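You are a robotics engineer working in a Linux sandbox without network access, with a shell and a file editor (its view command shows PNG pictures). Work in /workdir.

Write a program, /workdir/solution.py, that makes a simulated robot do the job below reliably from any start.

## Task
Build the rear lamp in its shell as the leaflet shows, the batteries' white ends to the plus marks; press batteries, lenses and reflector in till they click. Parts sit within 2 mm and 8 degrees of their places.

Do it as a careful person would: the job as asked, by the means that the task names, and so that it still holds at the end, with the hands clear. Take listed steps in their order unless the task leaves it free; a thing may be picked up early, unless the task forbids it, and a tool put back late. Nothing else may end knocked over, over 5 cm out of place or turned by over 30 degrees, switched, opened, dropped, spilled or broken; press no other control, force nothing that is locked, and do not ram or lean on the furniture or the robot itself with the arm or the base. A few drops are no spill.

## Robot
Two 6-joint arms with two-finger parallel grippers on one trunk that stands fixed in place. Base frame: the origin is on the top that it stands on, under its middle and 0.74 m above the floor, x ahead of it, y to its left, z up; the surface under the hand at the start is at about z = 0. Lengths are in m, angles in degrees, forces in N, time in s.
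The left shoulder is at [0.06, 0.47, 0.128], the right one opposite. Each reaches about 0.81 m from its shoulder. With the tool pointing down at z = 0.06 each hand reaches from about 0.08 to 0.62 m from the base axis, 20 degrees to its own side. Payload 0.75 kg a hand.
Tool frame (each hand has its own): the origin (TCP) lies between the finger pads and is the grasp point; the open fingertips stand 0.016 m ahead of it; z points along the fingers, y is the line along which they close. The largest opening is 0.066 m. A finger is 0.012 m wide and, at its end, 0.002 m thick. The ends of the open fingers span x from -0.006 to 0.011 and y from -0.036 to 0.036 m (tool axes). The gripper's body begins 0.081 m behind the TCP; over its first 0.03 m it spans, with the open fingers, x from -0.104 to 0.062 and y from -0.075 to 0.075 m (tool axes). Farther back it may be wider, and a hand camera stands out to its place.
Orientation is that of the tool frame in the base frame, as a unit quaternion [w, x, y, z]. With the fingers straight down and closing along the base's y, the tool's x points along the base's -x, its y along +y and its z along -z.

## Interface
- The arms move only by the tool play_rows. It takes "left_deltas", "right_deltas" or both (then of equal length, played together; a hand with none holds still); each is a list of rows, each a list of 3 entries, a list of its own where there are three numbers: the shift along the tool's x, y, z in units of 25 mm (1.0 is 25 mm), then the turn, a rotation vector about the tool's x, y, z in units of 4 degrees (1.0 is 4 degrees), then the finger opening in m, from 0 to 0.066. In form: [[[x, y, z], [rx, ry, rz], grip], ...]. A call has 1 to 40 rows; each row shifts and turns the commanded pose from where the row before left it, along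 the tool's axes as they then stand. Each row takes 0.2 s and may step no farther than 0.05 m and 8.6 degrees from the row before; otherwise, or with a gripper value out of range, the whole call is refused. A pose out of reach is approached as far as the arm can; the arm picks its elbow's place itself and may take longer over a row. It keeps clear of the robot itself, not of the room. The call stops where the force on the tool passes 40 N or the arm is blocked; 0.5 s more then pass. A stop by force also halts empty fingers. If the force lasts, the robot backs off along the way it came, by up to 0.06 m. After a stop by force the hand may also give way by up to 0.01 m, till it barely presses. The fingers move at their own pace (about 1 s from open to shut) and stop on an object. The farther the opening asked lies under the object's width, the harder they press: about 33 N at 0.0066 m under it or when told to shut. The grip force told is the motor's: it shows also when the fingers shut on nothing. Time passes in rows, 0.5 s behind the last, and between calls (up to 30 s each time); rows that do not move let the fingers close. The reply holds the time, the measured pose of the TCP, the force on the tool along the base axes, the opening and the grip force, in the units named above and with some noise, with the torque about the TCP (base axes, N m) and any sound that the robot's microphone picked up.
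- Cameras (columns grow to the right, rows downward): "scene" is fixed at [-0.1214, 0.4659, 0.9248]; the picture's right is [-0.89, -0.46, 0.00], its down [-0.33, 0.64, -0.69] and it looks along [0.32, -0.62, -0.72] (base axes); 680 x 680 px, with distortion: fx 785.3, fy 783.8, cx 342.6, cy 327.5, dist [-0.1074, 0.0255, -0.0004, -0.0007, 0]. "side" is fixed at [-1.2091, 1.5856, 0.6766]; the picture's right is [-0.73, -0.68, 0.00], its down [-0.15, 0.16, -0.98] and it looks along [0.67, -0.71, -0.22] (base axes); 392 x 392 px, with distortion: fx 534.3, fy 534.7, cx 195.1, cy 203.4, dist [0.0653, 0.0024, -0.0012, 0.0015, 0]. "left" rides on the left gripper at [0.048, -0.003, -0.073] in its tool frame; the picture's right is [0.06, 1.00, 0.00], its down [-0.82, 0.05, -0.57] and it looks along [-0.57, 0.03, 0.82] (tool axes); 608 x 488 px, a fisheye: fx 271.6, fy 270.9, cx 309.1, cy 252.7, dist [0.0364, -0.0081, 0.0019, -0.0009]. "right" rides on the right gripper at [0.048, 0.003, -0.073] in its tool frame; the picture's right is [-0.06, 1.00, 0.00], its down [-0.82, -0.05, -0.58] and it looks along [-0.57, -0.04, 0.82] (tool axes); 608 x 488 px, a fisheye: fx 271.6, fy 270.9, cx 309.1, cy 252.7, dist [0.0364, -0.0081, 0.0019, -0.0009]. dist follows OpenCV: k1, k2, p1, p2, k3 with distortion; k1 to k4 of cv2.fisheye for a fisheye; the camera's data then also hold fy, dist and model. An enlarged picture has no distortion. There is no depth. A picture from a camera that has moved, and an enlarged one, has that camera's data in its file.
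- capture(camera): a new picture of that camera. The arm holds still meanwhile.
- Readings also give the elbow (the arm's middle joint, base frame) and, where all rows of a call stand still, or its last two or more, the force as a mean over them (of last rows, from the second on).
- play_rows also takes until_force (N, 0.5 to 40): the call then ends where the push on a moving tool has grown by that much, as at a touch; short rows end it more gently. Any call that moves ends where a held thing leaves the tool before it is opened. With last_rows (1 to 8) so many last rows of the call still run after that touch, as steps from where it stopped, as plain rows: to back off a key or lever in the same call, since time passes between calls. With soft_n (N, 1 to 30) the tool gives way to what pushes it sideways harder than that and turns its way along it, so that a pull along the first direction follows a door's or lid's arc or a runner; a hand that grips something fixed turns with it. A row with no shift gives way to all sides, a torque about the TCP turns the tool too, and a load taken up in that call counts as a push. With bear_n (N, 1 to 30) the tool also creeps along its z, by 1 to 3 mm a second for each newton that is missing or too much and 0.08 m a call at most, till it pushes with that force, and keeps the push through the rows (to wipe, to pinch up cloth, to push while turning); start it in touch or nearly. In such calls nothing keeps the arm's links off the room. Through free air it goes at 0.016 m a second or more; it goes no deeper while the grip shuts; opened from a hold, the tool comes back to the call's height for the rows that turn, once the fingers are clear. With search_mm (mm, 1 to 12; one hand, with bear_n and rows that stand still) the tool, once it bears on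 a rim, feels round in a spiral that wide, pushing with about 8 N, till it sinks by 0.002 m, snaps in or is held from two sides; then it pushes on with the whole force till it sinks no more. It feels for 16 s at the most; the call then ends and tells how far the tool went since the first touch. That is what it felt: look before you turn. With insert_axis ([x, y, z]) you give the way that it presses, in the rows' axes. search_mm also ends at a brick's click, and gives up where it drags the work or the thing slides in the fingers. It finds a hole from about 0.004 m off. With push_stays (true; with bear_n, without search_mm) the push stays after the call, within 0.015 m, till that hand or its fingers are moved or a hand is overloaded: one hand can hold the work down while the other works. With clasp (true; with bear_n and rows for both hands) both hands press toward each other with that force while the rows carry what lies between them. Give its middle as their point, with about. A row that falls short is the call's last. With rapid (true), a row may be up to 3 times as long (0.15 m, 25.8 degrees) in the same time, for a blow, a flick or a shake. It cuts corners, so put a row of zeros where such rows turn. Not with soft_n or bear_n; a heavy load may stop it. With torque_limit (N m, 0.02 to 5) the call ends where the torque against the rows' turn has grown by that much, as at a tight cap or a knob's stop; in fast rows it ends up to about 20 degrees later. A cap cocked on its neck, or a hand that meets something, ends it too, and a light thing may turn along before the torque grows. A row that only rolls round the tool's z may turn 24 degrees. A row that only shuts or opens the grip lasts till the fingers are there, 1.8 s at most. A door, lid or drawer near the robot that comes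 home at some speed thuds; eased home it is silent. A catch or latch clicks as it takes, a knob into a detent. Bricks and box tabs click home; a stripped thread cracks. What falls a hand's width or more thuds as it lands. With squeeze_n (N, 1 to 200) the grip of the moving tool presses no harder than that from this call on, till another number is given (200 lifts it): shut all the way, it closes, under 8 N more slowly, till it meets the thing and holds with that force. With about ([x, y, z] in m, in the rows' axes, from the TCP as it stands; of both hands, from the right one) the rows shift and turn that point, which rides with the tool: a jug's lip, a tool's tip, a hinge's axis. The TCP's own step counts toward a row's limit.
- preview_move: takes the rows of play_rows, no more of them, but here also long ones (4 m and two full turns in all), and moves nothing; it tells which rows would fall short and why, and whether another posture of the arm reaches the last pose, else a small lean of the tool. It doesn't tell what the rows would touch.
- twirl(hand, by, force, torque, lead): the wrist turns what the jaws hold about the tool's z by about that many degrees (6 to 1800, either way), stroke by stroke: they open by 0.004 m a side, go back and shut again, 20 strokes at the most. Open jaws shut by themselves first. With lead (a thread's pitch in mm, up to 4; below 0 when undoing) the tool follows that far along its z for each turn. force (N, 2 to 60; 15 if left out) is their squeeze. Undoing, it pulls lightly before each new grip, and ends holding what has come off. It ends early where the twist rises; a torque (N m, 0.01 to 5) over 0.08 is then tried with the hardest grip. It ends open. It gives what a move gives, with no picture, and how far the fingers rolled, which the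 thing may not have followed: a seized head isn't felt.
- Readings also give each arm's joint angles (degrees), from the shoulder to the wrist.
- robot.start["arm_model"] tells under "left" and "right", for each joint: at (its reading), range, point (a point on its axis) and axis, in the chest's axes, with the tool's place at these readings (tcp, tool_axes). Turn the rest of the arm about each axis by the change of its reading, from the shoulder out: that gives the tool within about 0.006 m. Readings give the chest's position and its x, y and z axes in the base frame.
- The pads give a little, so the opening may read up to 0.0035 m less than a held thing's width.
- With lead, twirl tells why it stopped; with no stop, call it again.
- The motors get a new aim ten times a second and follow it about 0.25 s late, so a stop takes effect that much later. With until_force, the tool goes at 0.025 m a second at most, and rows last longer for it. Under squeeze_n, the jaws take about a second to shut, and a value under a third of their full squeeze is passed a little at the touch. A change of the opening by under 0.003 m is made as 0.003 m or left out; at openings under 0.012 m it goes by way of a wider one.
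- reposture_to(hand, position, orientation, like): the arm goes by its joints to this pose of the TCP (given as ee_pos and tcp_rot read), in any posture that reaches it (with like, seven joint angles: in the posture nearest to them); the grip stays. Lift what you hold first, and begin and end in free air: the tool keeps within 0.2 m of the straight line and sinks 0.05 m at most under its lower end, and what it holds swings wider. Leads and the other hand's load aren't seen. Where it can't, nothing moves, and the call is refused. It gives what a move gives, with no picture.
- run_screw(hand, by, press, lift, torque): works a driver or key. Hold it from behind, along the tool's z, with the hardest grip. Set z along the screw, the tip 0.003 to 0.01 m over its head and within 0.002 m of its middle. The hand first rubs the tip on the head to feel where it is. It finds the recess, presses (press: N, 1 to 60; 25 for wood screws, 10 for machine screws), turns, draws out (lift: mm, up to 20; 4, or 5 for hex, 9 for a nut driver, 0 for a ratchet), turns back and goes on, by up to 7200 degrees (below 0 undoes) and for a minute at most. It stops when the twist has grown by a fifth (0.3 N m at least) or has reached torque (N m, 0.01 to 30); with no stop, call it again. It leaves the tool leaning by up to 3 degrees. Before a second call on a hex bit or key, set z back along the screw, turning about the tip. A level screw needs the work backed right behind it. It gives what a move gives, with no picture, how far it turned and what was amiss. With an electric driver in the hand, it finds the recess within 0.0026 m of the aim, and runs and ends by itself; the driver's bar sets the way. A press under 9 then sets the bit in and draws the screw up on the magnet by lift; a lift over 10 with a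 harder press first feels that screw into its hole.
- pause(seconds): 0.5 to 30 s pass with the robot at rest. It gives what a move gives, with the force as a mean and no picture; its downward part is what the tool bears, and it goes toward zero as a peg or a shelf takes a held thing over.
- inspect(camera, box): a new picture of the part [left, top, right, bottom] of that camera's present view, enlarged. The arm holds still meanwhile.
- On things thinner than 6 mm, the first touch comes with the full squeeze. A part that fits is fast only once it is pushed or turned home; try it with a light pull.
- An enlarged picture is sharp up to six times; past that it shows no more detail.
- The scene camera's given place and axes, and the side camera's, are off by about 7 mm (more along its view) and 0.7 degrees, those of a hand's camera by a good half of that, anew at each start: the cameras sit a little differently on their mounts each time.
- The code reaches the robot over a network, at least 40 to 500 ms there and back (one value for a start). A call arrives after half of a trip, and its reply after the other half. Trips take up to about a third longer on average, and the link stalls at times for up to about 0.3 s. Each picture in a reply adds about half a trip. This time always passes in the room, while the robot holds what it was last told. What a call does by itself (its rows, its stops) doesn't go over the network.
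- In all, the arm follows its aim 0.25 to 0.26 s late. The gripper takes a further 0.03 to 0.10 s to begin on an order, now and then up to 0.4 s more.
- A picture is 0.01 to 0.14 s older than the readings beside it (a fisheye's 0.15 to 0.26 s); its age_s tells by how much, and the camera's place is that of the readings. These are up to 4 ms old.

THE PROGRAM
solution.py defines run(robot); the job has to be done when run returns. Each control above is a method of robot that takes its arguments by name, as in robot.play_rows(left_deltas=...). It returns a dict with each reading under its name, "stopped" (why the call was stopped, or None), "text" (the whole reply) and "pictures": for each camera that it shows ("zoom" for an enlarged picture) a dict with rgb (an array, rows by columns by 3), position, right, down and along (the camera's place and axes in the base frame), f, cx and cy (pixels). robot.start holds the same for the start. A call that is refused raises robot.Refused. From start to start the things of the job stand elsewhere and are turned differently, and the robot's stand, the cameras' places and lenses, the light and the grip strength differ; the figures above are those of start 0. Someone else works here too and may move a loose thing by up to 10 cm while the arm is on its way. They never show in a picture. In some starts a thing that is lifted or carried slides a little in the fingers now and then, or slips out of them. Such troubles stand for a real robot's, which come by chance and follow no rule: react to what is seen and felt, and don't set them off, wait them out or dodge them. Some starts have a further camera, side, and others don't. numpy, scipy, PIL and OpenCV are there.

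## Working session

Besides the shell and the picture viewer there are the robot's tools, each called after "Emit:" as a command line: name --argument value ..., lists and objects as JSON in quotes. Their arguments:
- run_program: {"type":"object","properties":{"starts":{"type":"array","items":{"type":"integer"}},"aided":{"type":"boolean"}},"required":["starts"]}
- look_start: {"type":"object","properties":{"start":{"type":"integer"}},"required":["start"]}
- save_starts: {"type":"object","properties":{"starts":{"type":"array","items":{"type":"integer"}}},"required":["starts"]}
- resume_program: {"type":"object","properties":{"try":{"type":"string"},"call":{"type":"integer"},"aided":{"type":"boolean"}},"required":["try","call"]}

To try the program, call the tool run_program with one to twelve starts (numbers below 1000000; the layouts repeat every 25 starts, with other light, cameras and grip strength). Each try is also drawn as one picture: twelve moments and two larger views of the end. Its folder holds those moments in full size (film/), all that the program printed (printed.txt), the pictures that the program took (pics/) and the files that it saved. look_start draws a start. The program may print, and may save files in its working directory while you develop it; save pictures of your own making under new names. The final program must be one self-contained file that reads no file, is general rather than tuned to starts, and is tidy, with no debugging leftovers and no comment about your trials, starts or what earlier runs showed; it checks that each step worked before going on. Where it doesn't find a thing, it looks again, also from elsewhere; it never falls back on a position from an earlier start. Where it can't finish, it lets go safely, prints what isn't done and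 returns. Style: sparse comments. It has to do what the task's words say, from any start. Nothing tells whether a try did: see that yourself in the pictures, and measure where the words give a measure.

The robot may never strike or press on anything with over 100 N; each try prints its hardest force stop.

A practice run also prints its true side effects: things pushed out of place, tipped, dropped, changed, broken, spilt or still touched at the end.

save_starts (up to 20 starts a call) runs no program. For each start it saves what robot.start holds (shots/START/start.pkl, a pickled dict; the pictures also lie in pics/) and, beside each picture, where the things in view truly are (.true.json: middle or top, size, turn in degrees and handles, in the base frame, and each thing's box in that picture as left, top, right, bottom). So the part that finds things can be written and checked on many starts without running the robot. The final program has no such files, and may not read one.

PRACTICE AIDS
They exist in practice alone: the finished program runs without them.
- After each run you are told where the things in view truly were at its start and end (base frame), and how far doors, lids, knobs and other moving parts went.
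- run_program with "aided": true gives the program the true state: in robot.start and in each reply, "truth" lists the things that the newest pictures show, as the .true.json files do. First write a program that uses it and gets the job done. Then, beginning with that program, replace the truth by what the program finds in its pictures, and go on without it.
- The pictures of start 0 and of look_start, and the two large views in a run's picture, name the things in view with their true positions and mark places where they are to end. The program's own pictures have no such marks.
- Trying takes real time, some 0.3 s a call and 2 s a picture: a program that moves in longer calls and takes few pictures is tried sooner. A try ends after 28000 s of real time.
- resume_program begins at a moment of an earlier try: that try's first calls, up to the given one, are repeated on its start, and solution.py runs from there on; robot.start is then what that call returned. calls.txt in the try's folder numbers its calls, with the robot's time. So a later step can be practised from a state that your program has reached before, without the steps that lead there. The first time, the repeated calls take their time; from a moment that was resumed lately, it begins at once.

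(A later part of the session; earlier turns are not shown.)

```bash
cd /workdir && cat src/a_geom.py src/b_fit.py src/c_models.py
```

```text
"""Builds the rear lamp with the right arm, guided by its hand camera. Lengths are in mm."""
from contextlib import suppress
from dataclasses import dataclass
from itertools import chain, product

import cv2
import numpy as np
from scipy import ndimage
from scipy.optimize import least_squares
from scipy.spatial import ConvexHull
from scipy.spatial.transform import Rotation

X, Y, Z = np.eye(3)
norm = np.linalg.norm

READY = np.array([0.0, -5, 95, 0, 90, 0])
PLAY = np.array([0.13, 0.6, 0.22, 0.15, 0.12, 0.15])
SAG = np.array([0, 0.8, -0.2, -0.4, 0.1, 0])
FINE = np.array([0.04, 0.05, 0.05, 0.08, 0.08, 0.15])

FINGERTIPS = (3.8, 0, 16)
FINGER_TIP = np.array([(5.15, -0.1, 0), (-5.15, -0.1, 0), (-5.15, 1.5, 0), (5.15, 1.5, 0)])
FINGER_TAPER = np.array([(0.22, 0.075, -1), (-0.36, 0.095, -1), (-0.36, 0.36, -1), (0.21, 0.42, -1)])
CAMERA = np.array([44.0, 0, -88.5])
BULK = np.array([(x, y * side, z) for x, y, z in ((62, 21, -97), (50, 21, -85), (70, 21, -125), (15, 75, -97), (-15, 75, -97),
                                                  (-60, 21, -120), (-108, 21, -127), (-129, 21, -166), (0, 40, -215))
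                 for side in (-1, 1)], float)
TRAVEL, FOLDED = 60.0, 130.0
MIDDLE = np.array([290.0, -210])
SURVEY = MIDDLE + [(0, 0), (0, 190), (-150, 150), (-150, -30), (-40, -190), (140, -200), (140, 0), (130, 190)]
OUTSKIRTS = MIDDLE + [(40, -320), (-190, 60), (-70, 310), (90, 300)]

RIM, FLOOR, POCKET, LED = 10.0, 2.3, 13.75, 22.0
CORNERS = ((1, 1), (-1, 1), (-1, -1), (1, -1))
PITCHES = np.arange(-180, 180, 5)


# ---------------------------------------------------------------- poses

def unit(v):
    return v / (norm(v, axis=-1, keepdims=True) + 1e-12)


def turn(axis, degrees):
    return Rotation.from_rotvec(np.radians(degrees) * np.asarray(axis, float)).as_matrix()


def rotvec(R):
    return np.degrees(Rotation.from_matrix(R).as_rotvec())


def rigid(R):
    return Rotation.from_matrix(R).as_matrix()


def pose(p=(0, 0, 0), R=np.eye(3)):
    T = np.eye(4)
    T[:3, :3], T[:3, 3] = R, p
    return T


def inv(T):
    return pose(-T[:3, :3].T @ T[:3, 3], T[:3, :3].T)


def carry(T, points):
    points = np.asarray(points, float)
    if T.ndim > 2:
        return points @ T[..., :3, :3].swapaxes(-1, -2) + T[..., None, :3, 3]
    return points @ T[:3, :3].T + T[:3, 3]


def twist(d):
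    return pose(d[:3], turn(d[3:], 1))


def untwist(T):
    return np.r_[T[:3, 3], rotvec(T[:3, :3])]


def apart(A, B):
    """The shift and the turn, in the outer frame's axes, that take B to A."""
    return np.concatenate([A[..., :3, 3] - B[..., :3, 3], rotvec(A[..., :3, :3] @ B[..., :3, :3].swapaxes(-1, -2))], -1)


def shifted(T, d):
    return pose(d) @ T


def camera_pose(picture):
    return pose(1000 * np.array(picture['position']), rigid(np.array([picture[k] for k in ('right', 'down', 'along')]).T))


def around(point, radius):
    return point + radius * np.array([(x, y, z) for x, y in CORNERS for z in (-0.5, 0.5)])


def hand_down(yaw, pitch=0.0):
    """Fingers down; a positive pitch lowers the hand camera, a negative one the bracket opposite."""
    return turn(Z, yaw) @ np.diag([-1.0, 1, -1]) @ turn(Y, -pitch)


def heading(v):
    return np.degrees(np.arctan2(v[1], v[0]))


def angle(a, b):
    return np.degrees(np.arccos(np.clip(unit(a) @ unit(b), -1, 1)))


def swing(a, b):
    """The least rotation that takes direction a to direction b."""
    return turn(unit(np.cross(a, b)), angle(a, b))


def wrap(degrees):
    return (degrees + 180) % 360 - 180


# ---------------------------------------------------------------- edge models and their fit to a picture

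class Shape:
    """Edges to look for in a picture, and convex solids that hide edges."""

    def __init__(self, step):
        self.step, self.parts, self.rods, self.domes, self.solids = step, [], [], [], []

    def line(self, a, b, weight=1.0):
        a, b = np.array(a, float), np.array(b, float)
        n = max(1, round(norm(b - a) / self.step))
        self.parts.append(np.c_[a + np.outer((np.arange(n) + 0.5) / n, b - a), np.tile(unit(b - a), (n, 1)), [weight] * n])

    def loop(self, corners, weight=1.0):
        for a, b in zip(corners, np.roll(corners, -1, 0)):
            self.line(a, b, weight)

    def rect(self, x0, x1, y0, y1, z, weight=1.0):
        self.loop([(x0, y0, z), (x1, y0, z), (x1, y1, z), (x0, y1, z)], weight)

    def circle(self, centre, r, weight=1.0, start=0, span=360):
        n = max(round(span / 30), round(np.radians(span) * r / self.step))
        t = np.radians(start + span * (np.arange(n) + 0.5) / n)
        out = np.c_[np.cos(t), np.sin(t), 0 * t]
        self.parts.append(np.c_[centre + r * out, np.cross(Z, out), [weight] * n])

    def hull(self, corners):
        planes = np.unique(ConvexHull(corners).equations.round(6), axis=0)
        self.solids.append(planes)

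    def block(self, x0, x1, y0, y1, z0, z1):
        (x0, x1), (y0, y1) = sorted((x0, x1)), sorted((y0, y1))
        self.solids.append(np.c_[np.r_[np.eye(3), -np.eye(3)], [-x1, -y1, -z1, x0, y0, z0]])

    def box(self, x0, x1, y0, y1, z0, z1, top=1.0, sides=1.0, foot=1.0):
        self.block(x0, x1, y0, y1, z0, z1)
        self.rect(x0, x1, y0, y1, z1, top)
        self.rect(x0, x1, y0, y1, z0, foot)
        for x in (x0, x1):
            for y in (y0, y1):
                self.line((x, y, z0), (x, y, z1), sides)

    def cylinder(self, x, y, r, z0, z1, weight=1.0):
        self.rods.append((np.array([x, y, z0]), np.array([x, y, z1]), r, weight))
        t = np.radians(np.arange(0, 360, 18))
        k = r * np.cos(np.radians(9))
        side = np.c_[np.cos(t), np.sin(t), 0 * t, -k - x * np.cos(t) - y * np.sin(t)]
        self.solids.append(np.r_[side, [(0, 0, 1, -z1), (0, 0, -1, z0)]])

    def edges(self, eye):
        """Rows of point, tangent and weight, with the outlines of round bodies as seen from eye."""
        rims = Shape(self.step)
        for a, b, r, weight in self.rods:
            side = np.cross(unit(b - a), eye - a)
            sine = r / max(norm(side), r)
            for k in (-1, 1):
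                out = r * (k * np.sqrt(1 - sine ** 2) * unit(side) + sine * np.cross(unit(side), unit(b - a)))
                rims.line(a + out, b + out, weight)
        for centre, r in self.domes:
            R = swing(Z, eye - centre)
            rims.circle((0, 0, 0), r)
            rows = rims.parts[-1]
            rows[:, :3], rows[:, 3:6] = centre + rows[:, :3] @ R.T, rows[:, 3:6] @ R.T
            rows[:, 6] = rows[:, 2] > centre[2]
        rows = np.concatenate(self.parts + rims.parts)
        return rows[rows[:, 6] != 0]

    def hides(self, points, eye, grow=-0.04):
        hidden = np.zeros(len(points), bool)
        for planes in self.solids:
            here = points @ planes[:, :3].T + planes[:, 3] - grow
            rate = (planes[:, :3] @ eye + planes[:, 3] - grow) - here
            cross = -here / np.where(abs(rate) < 1e-9, 1e-9, rate)
            enter = np.where(rate < 0, cross, 0).max(1)
            leave = np.where(rate >= 0, cross, 1).min(1)
            hidden |= np.maximum(enter, 0) < np.minimum(leave, 1)
        return hidden


class View:
    """An enlarged picture. camera is the pose that it was taken from, as well as that is known."""

    def __init__(self, picture, camera=None):
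        self.rgb, self.f = picture['rgb'], float(picture['f'])
        self.centre = np.array([picture['cx'], picture['cy']], float)
        self.camera = camera
        if self.f > 1000:
            size = round(len(self.rgb) * 850 / self.f)
            scale = size / len(self.rgb)
            self.rgb = cv2.resize(self.rgb, (size, size), interpolation=cv2.INTER_AREA)
            self.f, self.centre = self.f * scale, (self.centre + 0.5) * scale - 0.5
        level = np.log(self.rgb.astype(np.float32) + 25)
        level = cv2.GaussianBlur(level, (0, 0), 1.0)
        self.slopes = [cv2.Sobel(level, cv2.CV_32F, *d, scale=1 / 8) for d in ((1, 0), (0, 1))]

    def pixels(self, points):
        return self.centre + self.f * points[..., :2] / np.maximum(points[..., 2:], 1e-3)

    def inside(self, uv, margin=3):
        return np.all((uv > margin) & (uv < np.array(self.rgb.shape[1::-1]) - 1 - margin), axis=-1)

    def across(self, uv, normal, reach):
        """Edge strength along each normal, from -reach to reach pixels."""
        steps = np.arange(-reach, reach + 1)
        along = normal[:, ::-1] * [1, -1]
        gx = gy = 0
        for side in (-1.5, 0, 1.5):
            at = ((uv + side * along)[:, None] + steps[:, None] * normal[:, None]).astype(np.float32)
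            gx, gy = (total + cv2.remap(s, at[..., 0], at[..., 1], cv2.INTER_LINEAR) / 3
                      for total, s in zip((gx, gy), self.slopes))
        nx, ny = normal.T[..., None, None]
        return norm(gx * nx + gy * ny, axis=2), norm(gx * ny - gy * nx, axis=2)


def visible_edges(shape, T, view, covers):
    """The edges of a shape at T (camera frame) that are in the picture, and how each moves across with T."""
    eye = inv(T)[:3, 3]
    rows = shape.edges(eye)
    points = carry(T, rows[:, :3])
    keep = (points[:, 2] > 5) & view.inside(view.pixels(points))
    rows, points = rows[keep], points[keep]
    keep = ~shape.hides(rows[:, :3], eye)
    for cover, where, grow in covers:
        back = inv(where)
        keep &= ~cover.hides(carry(back, points), back[:3, 3], grow)
    rows, points = rows[keep], points[keep]
    uv = view.pixels(points)
    tangent = view.pixels(points + 0.1 * rows[:, 3:6] @ T[:3, :3].T) - uv
    normal = unit(tangent)[:, ::-1] * [1, -1]
    weight = rows[:, 6] * np.minimum(1, norm(tangent, axis=1) * points[:, 2] / (0.1 * view.f))
    pull = np.c_[normal * view.f, -(normal * (uv - view.centre)).sum(1)] / points[:, 2:] @ T[:3, :3]
    return uv, normal, weight, np.c_[pull, np.radians(np.cross(rows[:, :3], pull))]


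def edge_peaks(view, uv, normal, reach):
    """The place and the merit of the edges that cross each normal."""
    g, askew = view.across(uv, normal, reach + 1)
    before, mid, after = g[:, :-2], g[:, 1:-1], g[:, 2:]
    clean = np.maximum(mid - 0.7 * askew[:, 1:-1] - 0.004, 0)
    merit = np.where((mid > before) & (mid >= after), clean / (clean + 0.025), 0)
    place = np.arange(-reach, reach + 1) + np.clip(0.5 * (before - after) / np.minimum(before - 2 * mid + after, -1e-9), -1, 1)
    best = np.argsort(-merit, axis=1)[:, :max(3, reach // 3)]
    return np.take_along_axis(place, best, 1), np.take_along_axis(merit, best, 1)


def anneal(place, merit, weight, J, d, centre, widths):
    """Draws the pose steps d (one a row, in units of doubt) onto the edge peaks; centre is the guess."""
    for width in widths:
        gap = place - (d @ J.T)[..., None]
        like = merit * np.exp(-0.5 * (gap / width) ** 2)
        share = like / (like.sum(2, keepdims=True) + 0.15)
        w = share.sum(2) * weight / width ** 2
        H = (w[:, None] * J.T) @ J + 4 * np.eye(6)
        push = ((share * gap).sum(2) * weight / width ** 2) @ J + 4 * (centre - d)
        d = d + np.linalg.solve(H, push[..., None])[..., 0]
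    gap = place - (d @ J.T)[..., None]
    return d, (merit * np.exp(-0.5 * (gap / widths[-1]) ** 2)).max(2) @ weight


def doubt(spread, frame=np.eye(4)):
    """How far off a guess may be (mm, degrees) along and about the axes of a frame, given in the shape's own."""
    R, p = frame[:3, :3], frame[:3, 3]
    return np.block([[R, np.radians(np.cross(p, R.T).T)], [0 * R, R]]) * spread


def fit(shape, view, guess, doubts, covers=(), tries=1500):
    """The pose of a shape near the guess, and the share of its edges that the picture bears out."""
    T, rng, gone = inv(view.camera) @ guess, np.random.default_rng(0), np.zeros(6)
    covers = [(cover, inv(view.camera) @ where, grow) for cover, where, grow in covers]
    for stage in range(3):
        uv, normal, weight, J = visible_edges(shape, T, view, covers)
        if len(uv) < 12:
            return guess, 0.0
        J = J @ doubts
        if stage == 0:
            reach = int(np.clip(2.5 * np.percentile(norm(J, axis=1), 75), 6, 70))
            place, merit = edge_peaks(view, uv, normal, reach)
            blur = max(1.5, reach / 14)
            table = (merit[..., None] * np.exp(-0.5 * ((np.arange(-reach - 1, reach + 2) - place[..., None]) / blur) ** 2)).max(1)
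            table[:, [0, -1]] = 0
            d = rng.normal(size=(tries, 6)) * rng.uniform(0.2, 1.2, (tries, 1))
            for spread in (0.3, 0.12, 0):
                at = np.clip(np.rint(d @ J.T).astype(int) + reach + 1, 0, 2 * reach + 2)
                d = d[np.argsort(-(table[np.arange(len(J)), at] @ weight))[:30]]
                if spread:
                    d = np.r_[d, np.repeat(d, tries // 60, 0) + rng.normal(size=(30 * (tries // 60), 6)) * spread]
            d, widths = d[::3], np.geomspace(1.3 * blur, 1.2, 7)
        else:
            place, merit = edge_peaks(view, uv, normal, 6)
            d, widths = np.zeros((1, 6)), (1.6, 1.2, 1.0, 0.9, 0.9)
        d, score = anneal(place, merit, weight, J, d, -gone, widths)
        best = np.argmax(score - ((d + gone) ** 2).sum(1))
        T, gone = T @ twist(doubts @ d[best]), gone + d[best]
    return view.camera @ T, score[best] / weight.sum()


# ---------------------------------------------------------------- the shell, the fingers and the parts

def shell_shape():
    """The shell in its fixture; the origin is on the mat under its middle."""
    s = Shape(2.5)
    for i in (-1, 1):
        s.line((i * 29, -64, RIM), (i * 29, 64, RIM))
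        s.line((-25, i * 68, RIM), (25, i * 68, RIM))
        s.line((i * 29, -45, 0), (i * 29, 45, 0))
        s.line((-12, i * 68, 0), (12, i * 68, 0))
        s.rect(i * 1.6, i * 25.9, -55, 55, RIM)
        s.rect(i * 1.6, i * 25.9, -55, 55, FLOOR, 0.3)
        s.rect(-19.8, 19.8, i * 58.2, i * 65, RIM)
        s.block(i * 25.9, i * 29, -66, 66, 0, RIM)
        s.block(-27, 27, i * 65, i * 68, 0, RIM)
        s.block(-29, 29, i * 55, i * 58.2, 0, RIM)
        for j in (-1, 1):
            s.circle((i * 25, j * 64, RIM), 4, 1, heading((i, j)) - 45, 90)
            corners = np.array([(29, 45, 0), (41, 45, 0), (41, 80, 0), (12, 80, 0), (12, 68.5, 0)]) * (i, j, 1)
            for a, b in zip(corners, corners[1:]):
                s.line(a + 6 * Z, b + 6 * Z)
                s.line(a, b, 0.5)
            for a in corners:
                s.line(a, a + 6 * Z, 0.5)
            s.block(i * 29, i * 41, j * 45, j * 80, 0, 6)
            s.block(i * 12, i * 41, j * 68.5, j * 80, 0, 6)
    for y, half in ((-48.7, 1.5), (0, 1.8), (48.7, 1.5)):
        s.box(-POCKET - 4.1, -POCKET + 4.1, y - half, y + half, FLOOR, 14, 1, 0, 0)
    s.block(-1.6, 1.6, -55, 55, 0, RIM)
    s.block(-29, 29, -66, 66, 0, FLOOR)
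    for y in (-38, 44):
        s.circle((POCKET, y, 6), 3.3, 0.5)
    return s


def finger_corners(opening, back):
    """Both fingers' cross sections that far behind their tips, in the grip's frame."""
    corners = FINGER_TIP + FINGER_TAPER * back + (0, opening / 2, 0)
    return np.array([corners, corners * (1, -1, 1)])


def finger_edges(opening):
    s = Shape(1.5)
    for k in (-1, 1):
        a, b, back, outer, front = (np.array([(5.15, -0.09, 0), (-5.15, -0.2, -0.47), (-19.4, 3.83, -40),
                                              (5.25, 3.32, -3.54), (12.76, 19.45, -40)]) + (0, opening / 2, 0)) * (1, k, 1)
        for ends in ((a, b), (b, back), (outer, front)):
            s.line(*ends)
    return s


def finger_solids(opening):
    s = Shape(1)
    for tip, root in zip(finger_corners(opening, 0), finger_corners(opening, 70)):
        s.hull(np.r_[tip, root])
    return s


def board_shape():
    s = Shape(1.5)
    s.box(-49, 49, -8.5, 8.5, 0, 1.6, 1, 0, 0.5)
    s.box(-5.9, 5.9, -5.9, 5.9, 1.6, 8.5, 2, 1, 1)
    s.box(34, 39, -5, 5, 1.6, 2.7, 1.5, 0, 0.3)
    s.box(-47.5, -41.9, -5, 5, 1.6, 3.4, 1.5, 0, 0.5)
    s.cylinder(0, 0, 2.25, 8.5, 11.6)
    for z in (8.5, 11.6):
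        s.circle((0, 0, z), 2.25, 0.7)
    for x in (-LED, LED):
        s.cylinder(x, 0, 2.47, 1.6, 6.35)
        s.circle((x, 0, 1.6), 2.47)
        s.domes.append((np.array([x, 0, 6.35]), 2.47))
    for x in (-38, 44):
        s.circle((x, 0, 1.6), 1.86, 1.5)
    return s


def cup_shape():
    s = Shape(0.8)
    s.rods.append((0 * Z, 10 * Z, 7.8, 0.5))
    for z, r, weight in ((10, 7.8, 1), (10, 6.94, 1), (0, 7.8, 0.35), (2.2, 2.75, 1.8), (0, 2.75, 0.3)):
        s.circle((0, 0, z), r, weight)
    wall = np.array([(2.9, 0, 0), (7.8, 0, 0), (7.8, 0, 10), (7.25, 0, 10), (2.9, 0, 2.2)])
    for a in range(0, 360, 30):
        s.hull(np.r_[wall @ turn(Z, a), wall @ turn(Z, a + 31)])
    return s


def button_shape():
    s = Shape(0.8)
    s.cylinder(0, 0, 5.8, 0, 10.5)
    for z, r in ((0, 2.4), (0, 5.8), (10.5, 5.8), (12, 4.6)):
        s.circle((0, 0, z), r)
    return s


def battery_shape():
    """z points to the white end."""
    s = Shape(1.0)
    s.cylinder(0, 0, 5.15, -22.1, 20.9)
    for z in (-22.1, 11.1, 20.9):
        s.circle((0, 0, z), 5.15, 2)
    return s


def prism(step, levels):
    """A chamfered box; each level gives half its length and width, its height and its weight."""
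    s = Shape(step)
    rings = np.array([[(i * x, j * y, z) for i, j in CORNERS] for x, y, z, _ in levels])
    for ring, level in zip(rings, levels):
        s.loop(ring, level[3])
    s.hull(rings.reshape(-1, 3))
    return s, rings


def lens_shape():
    s, _ = prism(2, ((54.6, 11.8, 0, 0.5), (54.3, 11.57, 20.6, 1), (52.9, 10.15, 22, 0.3)))
    s.circle((0, 0, 22), 6.5, 2)
    return s


def reflector_shape():
    return prism(2, ((54.5, 11.75, 0, 0.5), (54.15, 11.45, 20.4, 1), (52.5, 9.85, 22, 0.4)))[0]


def side_lens_shape():
    """The narrower chamfer is the lead-in at the foot."""
    s, rings = prism(1.2, ((18.73, 2.27, -11, 1), (19.65, 3.2, -9.8, 1), (19.65, 3.2, 9.53, 1), (18.45, 1.98, 11, 1)))
    for a, b in zip(rings[:-1].reshape(-1, 3), rings[1:].reshape(-1, 3)):
        s.line(a, b)
    return s


@dataclass(eq=False)
class Kind:
    """A kind of part: its looks, how it lies, how it is held and how it goes in."""
    name: str
    shape: Shape
    size: tuple           # half its length and width, its lowest and highest z
    colour: str           # None for a mirror
    patch: tuple          # half sizes of its coloured patch from above
    fold: int             # the turn about z after which it is the same
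    rests: tuple          # directions that may point up as it lies, the usual one first
    width: float          # between the fingers
    spins: range          # turns of the hand about z that can take it
    hold: tuple           # the height on z that the fingers aim at, and how far their tips go past it
    lean: float           # how far the hand may lean when it puts the part in
    entry: float          # how far above its seat it begins to engage
    release: float = 0    # how far above its seat it is let go; below zero the fingers push it home
    press: tuple = None   # for a part that clicks: finger opening and turn to press on its top
    gap: float = 4.5      # how far the fingers can open in the shell
    slides: tuple = (0,)  # other places along z to take it

    def __post_init__(self):
        x, y, low, high = self.size
        self.low, self.high = np.array([-x, -y, low]), np.array([x, y, high])
        self.middle, self.round, self.long = (self.low + self.high) / 2, self.fold < 90, x > 40
        self.corners = np.array(list(product(*zip(self.low, self.high))))
        self.level = 0.8 * np.ptp(self.corners @ self.rests[0])
        self.spins = np.array(self.spins)
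        self.holds = np.array([[pose((self.hold[0] + slide) * Z, hand_down(spin, pitch)) @ pose(self.hold[1] * Z)
                                for slide in self.slides for pitch in PITCHES] for spin in self.spins])
        self.off_centre = np.repeat(np.abs(self.slides), len(PITCHES))

    def bottom(self, T):
        if self.round:
            return carry(T, [self.low[2] * Z, self.high[2] * Z])[:, 2].min() - self.high[0] * norm(T[:2, 2])
        return carry(T, self.corners)[:, 2].min()


ANY = range(0, 360, 15)
BOARD = Kind('circuit board', board_shape(), (49, 8.5, 0, 9), 'green', (49, 8), 360, (Z,), 11.8, (0, 90, 180, 270), (6, 2), 20, 7)
CUP = Kind('mirror cup', cup_shape(), (7.8, 7.8, 0, 10), None, (7, 7), 15, (Z, X, -Z), 15.6, ANY, (6, 3), 50, 7.5)
BUTTON = Kind('button', button_shape(), (5.8, 5.8, 0, 12), 'yellow', (5, 5), 15, (Z, X, -Z), 11.6, ANY, (7.5, 3), 50, 4.5)
BATTERY = Kind('battery', battery_shape(), (5.2, 5.2, -22, 22), 'green', (16, 5), 15, (X,), 10.3, ANY, (0, 2.5), 20, 8,
               release=-2, press=(16, 0), slides=(0, -8, 8))
LENS = Kind('lamp lens', lens_shape(), (54.5, 11.8, 0, 22), 'red', (54, 12), 180, (Z,), 23.6, (0, 180), (17, 5), 20, 8,
            release=-2, press=(50, 0))
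REFLECTOR = Kind('reflector', reflector_shape(), (54.5, 11.8, 0, 22), 'red', (54, 12), 180, (Z,), 23.6, (0, 180), (18.5, 3), 20, 8,
                 release=3, press=(50, 0), gap=2.4)
SIDE = Kind('side lens', side_lens_shape(), (19.6, 3.2, -11, 11), 'orange', (19, 11), 180, (Y, Z, -Z), 39.3, (90, 270), (4.3, 2.5), 50, 8.5,
            release=1.5, press=(14, 90))
KINDS = LENS, REFLECTOR, BOARD, SIDE, BATTERY, BUTTON, CUP
SHELL = shell_shape()
STANDS = ([(-19.5, y, 15, 2, 6) for y in (119, 131, 169, 181)] + [(-107.5, y, 12, 3, 8) for y in (101, 156.3)]
          + [(x, y, 10, 2.5, 8) for x in (-68, -112) for y in (-129.5, -159.5)])

BOARD_SEAT = pose((POCKET, 0, 7.6), turn(Z, 90))
# Seats in the shell's frame, but those of the cups and the button in the board's.
STEPS = [(BOARD, BOARD_SEAT), *((CUP, pose((side * LED, 0, 1.6))) for side in (-1, 1)), (BUTTON, pose((0, 0, 8.5))),
         *((BATTERY, pose((-POCKET, side * 24.5, 11.5), turn(X, 90))) for side in (-1, 1)),
         (LENS, pose((POCKET, 0, 2.7), turn(Z, 90))), (REFLECTOR, pose((-POCKET, 0, 2.7), turn(Z, 90))),
         *((SIDE, pose((0, side * 61.6, 13.6))) for side in (-1, 1))]
```

```bash
cd /workdir && cat src/d_kin.py src/e_arm.py
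```

```text
# ---------------------------------------------------------------- kinematics

class Chain:
    """An arm's six joints as the robot's model gives them. Works on stacks of postures, too."""

    def __init__(self, start, side):
        model = start['arm_model'][side]
        self.used = [j for j, (low, high) in enumerate(model['range']) if high > low]
        chest = np.array(start['chest position'])
        self.axes = unit(np.array(model['axis'])[self.used])
        self.points = 1000 * (np.array(model['point'])[self.used] + chest)
        self.at, self.limits = np.array(model['at'])[self.used], np.array(model['range'])[self.used]
        self.tool = pose(1000 * (np.array(model['tcp']) + chest), rigid(np.array(model['tool_axes']).T))
        self.screws = np.zeros((6, 4, 4))
        self.screws[:, :3, :3] = np.cross(np.eye(3), self.axes[:, None])
        self.screws[:, :3, 3] = np.cross(self.points, self.axes)

    def links(self, q):
        t = np.radians(q - self.at)[..., None, None]
        links = np.eye(4) + np.sin(t) * self.screws + (1 - np.cos(t)) * (self.screws @ self.screws)
        for j in range(1, 6):
            links[..., j, :, :] = links[..., j - 1, :, :] @ links[..., j, :, :]
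        return links

    def forward(self, q):
        return self.links(q)[..., 5, :, :] @ self.tool

    def jacobian(self, q, point):
        links = self.links(q)
        axes = (links[..., :3, :3] @ self.axes[..., None])[..., 0]
        points = (links[..., :3, :3] @ self.points[..., None])[..., 0] + links[..., :3, 3]
        return np.concatenate([np.radians(np.cross(axes, point[..., None, :] - points)), axes], -1).swapaxes(-1, -2)

    def solve(self, T, q):
        """The postures near q that reach T, and whether they do."""
        for _ in range(30):
            now = self.forward(q)
            miss = apart(T, now)
            if abs(miss).max() < 0.005:
                break
            J = self.jacobian(q, now[..., :3, 3])
            Jt = J.swapaxes(-1, -2)
            step = np.linalg.solve(Jt @ J + 1e-3 * np.eye(6), Jt @ miss[..., None])[..., 0]
            q = q + step * 20 / np.maximum(abs(step).max(-1, keepdims=True), 20)
        return q, abs(miss).max(-1) < 0.05

    def reach(self, T):
        """The elbow-up postures that reach T, and how far they keep from the joints' limits and the straight wrist."""
        q = np.tile(READY, T.shape[:-2] + (1,))
        out = T[..., :3, 3] - 200 * T[..., :3, 2] - self.points[0]
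        q[..., 0] = np.degrees(np.arctan2(out[..., 1], out[..., 0]))
        q[..., 5] = rotvec(self.forward(q)[..., :3, :3].swapaxes(-1, -2) @ T[..., :3, :3])[..., 2]
        q, reached = self.solve(T, q)
        q = wrap(q)
        room = np.minimum(q - self.limits[:, 0], self.limits[:, 1] - q).min(-1)
        return q, np.where(reached, np.minimum(room, np.minimum(q[..., 4] - 15, q[..., 2] - 18)), -90)


class Body:
    """The arm as it truly is: joint offsets, camera mount and the shell's place, from views of the shell."""

    DOUBT = np.array([2.5] * 6 + [4, 4, 4, 0.8, 0.8, 0.8] + [40, 40, 2, 0.2, 0.2, 10])

    def __init__(self, joints, mount):
        self.chain, self.given_mount, self.mount = joints, mount, mount
        self.offset, self.views = np.zeros(6), []
        self.shell = self.first_shell = None
        self.fingers = inv(mount) @ pose(FINGERTIPS)

    def camera(self, q):
        return self.chain.forward(q + self.offset) @ self.mount

    def grip(self, q):
        return self.camera(q) @ self.fingers

    def reach(self, G):
        q, room = self.chain.reach(G @ inv(self.mount @ self.fingers))
        return q - self.offset, room

    def solve(self, G, q):
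        q, reached = self.chain.solve(G @ inv(self.mount @ self.fingers), q + self.offset)
        return q - self.offset, reached

    def learn(self, q, seen):
        """Takes in a view: the shell's pose in the camera's frame at the posture q."""
        self.views.append((q, seen))
        qs, seen = (np.array(column) for column in zip(*self.views))

        def misses(x):
            x = x * self.DOUBT
            found = self.chain.forward(qs + x[:6]) @ self.given_mount @ twist(x[6:12]) @ seen
            miss = apart(found, self.first_shell @ twist(x[12:])) / np.repeat([0.5, 0.25], 3)
            return np.r_[(miss / (1 + (miss ** 2).mean(1, keepdims=True) / 9) ** 0.25).ravel(), x / self.DOUBT]

        x = least_squares(misses, np.zeros(18), method='lm').x * self.DOUBT
        self.offset, self.mount = x[:6], self.given_mount @ twist(x[6:12])
        self.shell = self.first_shell @ twist(x[12:])


# ---------------------------------------------------------------- moving

class Trouble(Exception):
    """A step did not work."""


class Unreachable(Trouble):
    """The arm cannot get there."""


class Lost(Trouble):
    """A part is nowhere to be seen."""


def rows_along(tools, opening):
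    steps = [untwist(inv(a) @ b) for a, b in zip(tools, tools[1:])]
    return [[(d[:3] / 25).tolist(), (d[3:] / 4).tolist(), opening / 1000] for d in steps]


class Arm:
    """The right arm. Poses are those of the grip, the point between the fingertips."""

    def __init__(self, robot):
        self.robot, self.chain = robot, Chain(robot.start, 'right')
        self.snaps = 0
        self.read(robot.start)
        self.aim, self.opening = self.q - SAG, 66.0
        self.lens = robot.start['pictures']['right']
        self.body = Body(self.chain, inv(self.tool) @ camera_pose(self.lens))

    def read(self, reply):
        w, x, y, z = reply['right_tcp_rot']
        self.tool = pose(1000 * np.array(reply['right_ee_pos']), Rotation.from_quat([x, y, z, w]).as_matrix())
        q = np.array(reply['right_joint angles'])[self.chain.used]
        T = self.chain.forward(q)
        J = self.chain.jacobian(q, T[:3, 3])
        self.q = q + np.linalg.solve(J.T @ J + 2 * np.eye(6), J.T @ apart(self.tool, T))
        self.width, self.stopped = 1000 * reply['right_width'], reply.get('stopped')
        self.force = np.array(reply['right_wrist_force'])
        self.snaps += 'snap' in reply.get('text', '')
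        self.reply = reply  #D
        odd = [l for l in reply.get('text', '').split('\n') if not l.startswith(('time_s', 'left_', 'right_', 'right joints', 'chest'))]  #D
        if any(odd) or self.stopped: note('   REPLY', odd, self.stopped)  #D

    @property
    def grip(self):
        return self.body.grip(self.q)

    def play(self, aims, free=True, **how):
        """Commands these postures, one a row. In free air the joints stay within their play of the aim."""
        rows = rows_along(self.chain.forward(np.r_[[self.aim], aims, [aims[-1]] * 2]), self.opening)
        for first in range(0, len(rows), 40):
            self.read(self.robot.play_rows(right_deltas=rows[first:first + 40], **how))
            if self.stopped:
                self.aim = self.q - SAG
                raise Trouble(f'the arm stopped: {self.stopped}')
        self.aim = aims[-1]
        KIN.append(np.r_[self.q, self.aim, self.force, self.reply['right_ft_torque'], free])  #D
        if free:
            self.aim = np.clip(self.aim, self.q - SAG - PLAY - 0.1, self.q - SAG + PLAY + 0.1)

    def follow(self, postures, stride=25.0, **how):
        """Moves through these postures in rows of at most that stride."""
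        path = np.r_[[self.q], postures]
        aims = [self.aim]
        for a, b in zip(path, path[1:]):
            slack = np.clip(aims[-1] + SAG - a + 4 * (b - a), -PLAY, PLAY)
            aims.append(b - SAG + slack)
        aims = np.array(aims)
        tools = self.chain.forward(aims)
        steps = apart(tools[1:], tools[:-1])
        rows = np.maximum(norm(steps[:, :3], axis=1) / stride, norm(steps[:, 3:], axis=1) / min(6.5, stride))
        marks = np.r_[0, np.cumsum(rows + 1e-6)]
        at = np.linspace(0, marks[-1], int(np.ceil(marks[-1])) + 1)[1:]
        self.play(np.array([np.interp(at, marks, joint) for joint in aims.T]).T, **how)

    def line(self, G, q=None):
        """The postures along the straight way to G."""
        q = self.q if q is None else q
        start = self.body.grip(q)
        d = apart(G, start)
        count = int(max(norm(d[:3]) / 6, norm(d[3:]) / 5)) + 1
        postures = []
        for share in np.arange(1, count + 1) / count:
            q, reached = self.body.solve(pose(start[:3, 3] + share * d[:3], turn(d[3:], share) @ start[:3, :3]), q)
            if not reached:
                raise Unreachable('out of reach')
            postures.append(q)
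        return postures

    def nudge(self, G, stride=2.0, free=True):
        """One short move toward G that takes up the joints' play."""
        step, slack = self.line(G)[-1] - self.q, self.aim + SAG - self.q
        way = np.sign(step) * (abs(step) > FINE)
        step = 0.85 * abs(way) * step + way * np.maximum(0.8 * PLAY - way * slack, 0)
        count = int(np.clip(norm(apart(G, self.grip)[:3]) / stride + 1, 2, 40))
        self.play(self.aim + np.outer(np.arange(1, count + 1) / count, step), free)

    def settle(self, G, within=0.6, rounds=6):
        """Brings the grip to G; height counts for less than the other directions."""
        for _ in range(rounds):
            miss = apart(G, self.grip)
            if norm(miss * (1, 1, 0.5, 0.6, 0.6, 0.8)) < within:
                return
            self.nudge(G)

    def relax(self):
        """Takes the load off the joints."""
        self.play(np.linspace(self.aim, self.q - SAG, 4)[1:], free=False)

    def open(self, opening):
        self.opening = float(np.clip(opening, 0, 66))
        self.play([self.aim], free=False)

    def look(self, points):
        """An enlarged picture of the hand camera that holds these points."""
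        camera = self.body.camera(self.q)
        seen = carry(inv(camera), points)
        seen = np.clip(seen[:, :2] / np.maximum(seen[:, 2:], 1), -1.1, 1.1)
        want = (seen.min(0) + seen.max(0)) / 2 + np.array([[-0.5], [0.5]]) * max(np.ptp(seen, axis=0).max(), 0.38)
        box = np.arctan(want)
        for _ in range(30):
            corners = np.array([(x, y) for x in box[:, 0] for y in box[:, 1]])
            r = norm(corners, axis=1, keepdims=True) + 1e-9
            corners *= np.tan(np.minimum(r, 1.3)) / r
            box += 0.4 * (np.arctan(want) - np.arctan([corners.min(0), corners.max(0)]))
        box = np.clip(box * self.lens['f'] + (self.lens['cx'], self.lens['cy']), 0, self.lens['rgb'].shape[1::-1])
        reply = self.robot.inspect(camera='right', box=np.rint(box).astype(int).ravel().tolist())
        TRUTH.update(now=reply.get('truth'))  #D
        return View(reply['pictures']['zoom'], camera)

    def fingers(self):
        """The fingers, as something that hides edges."""
        return finger_solids(self.width), self.grip, 1.0


def park_left(robot):
    """Takes the left hand out of the work space."""
    w, x, y, z = robot.start['left_tcp_rot']
    R, here = Rotation.from_quat([x, y, z, w]).as_matrix(), 1000 * np.array(robot.start['left_ee_pos'])
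    if here[1] < 350:
        there = np.array([min(here[0], 320), 420, max(here[2], 230)])
        tools = [pose(p, R) for p in np.linspace(here, there, int(norm(there - here) / 25) + 2)]
        robot.play_rows(left_deltas=rows_along(tools, 66))
```

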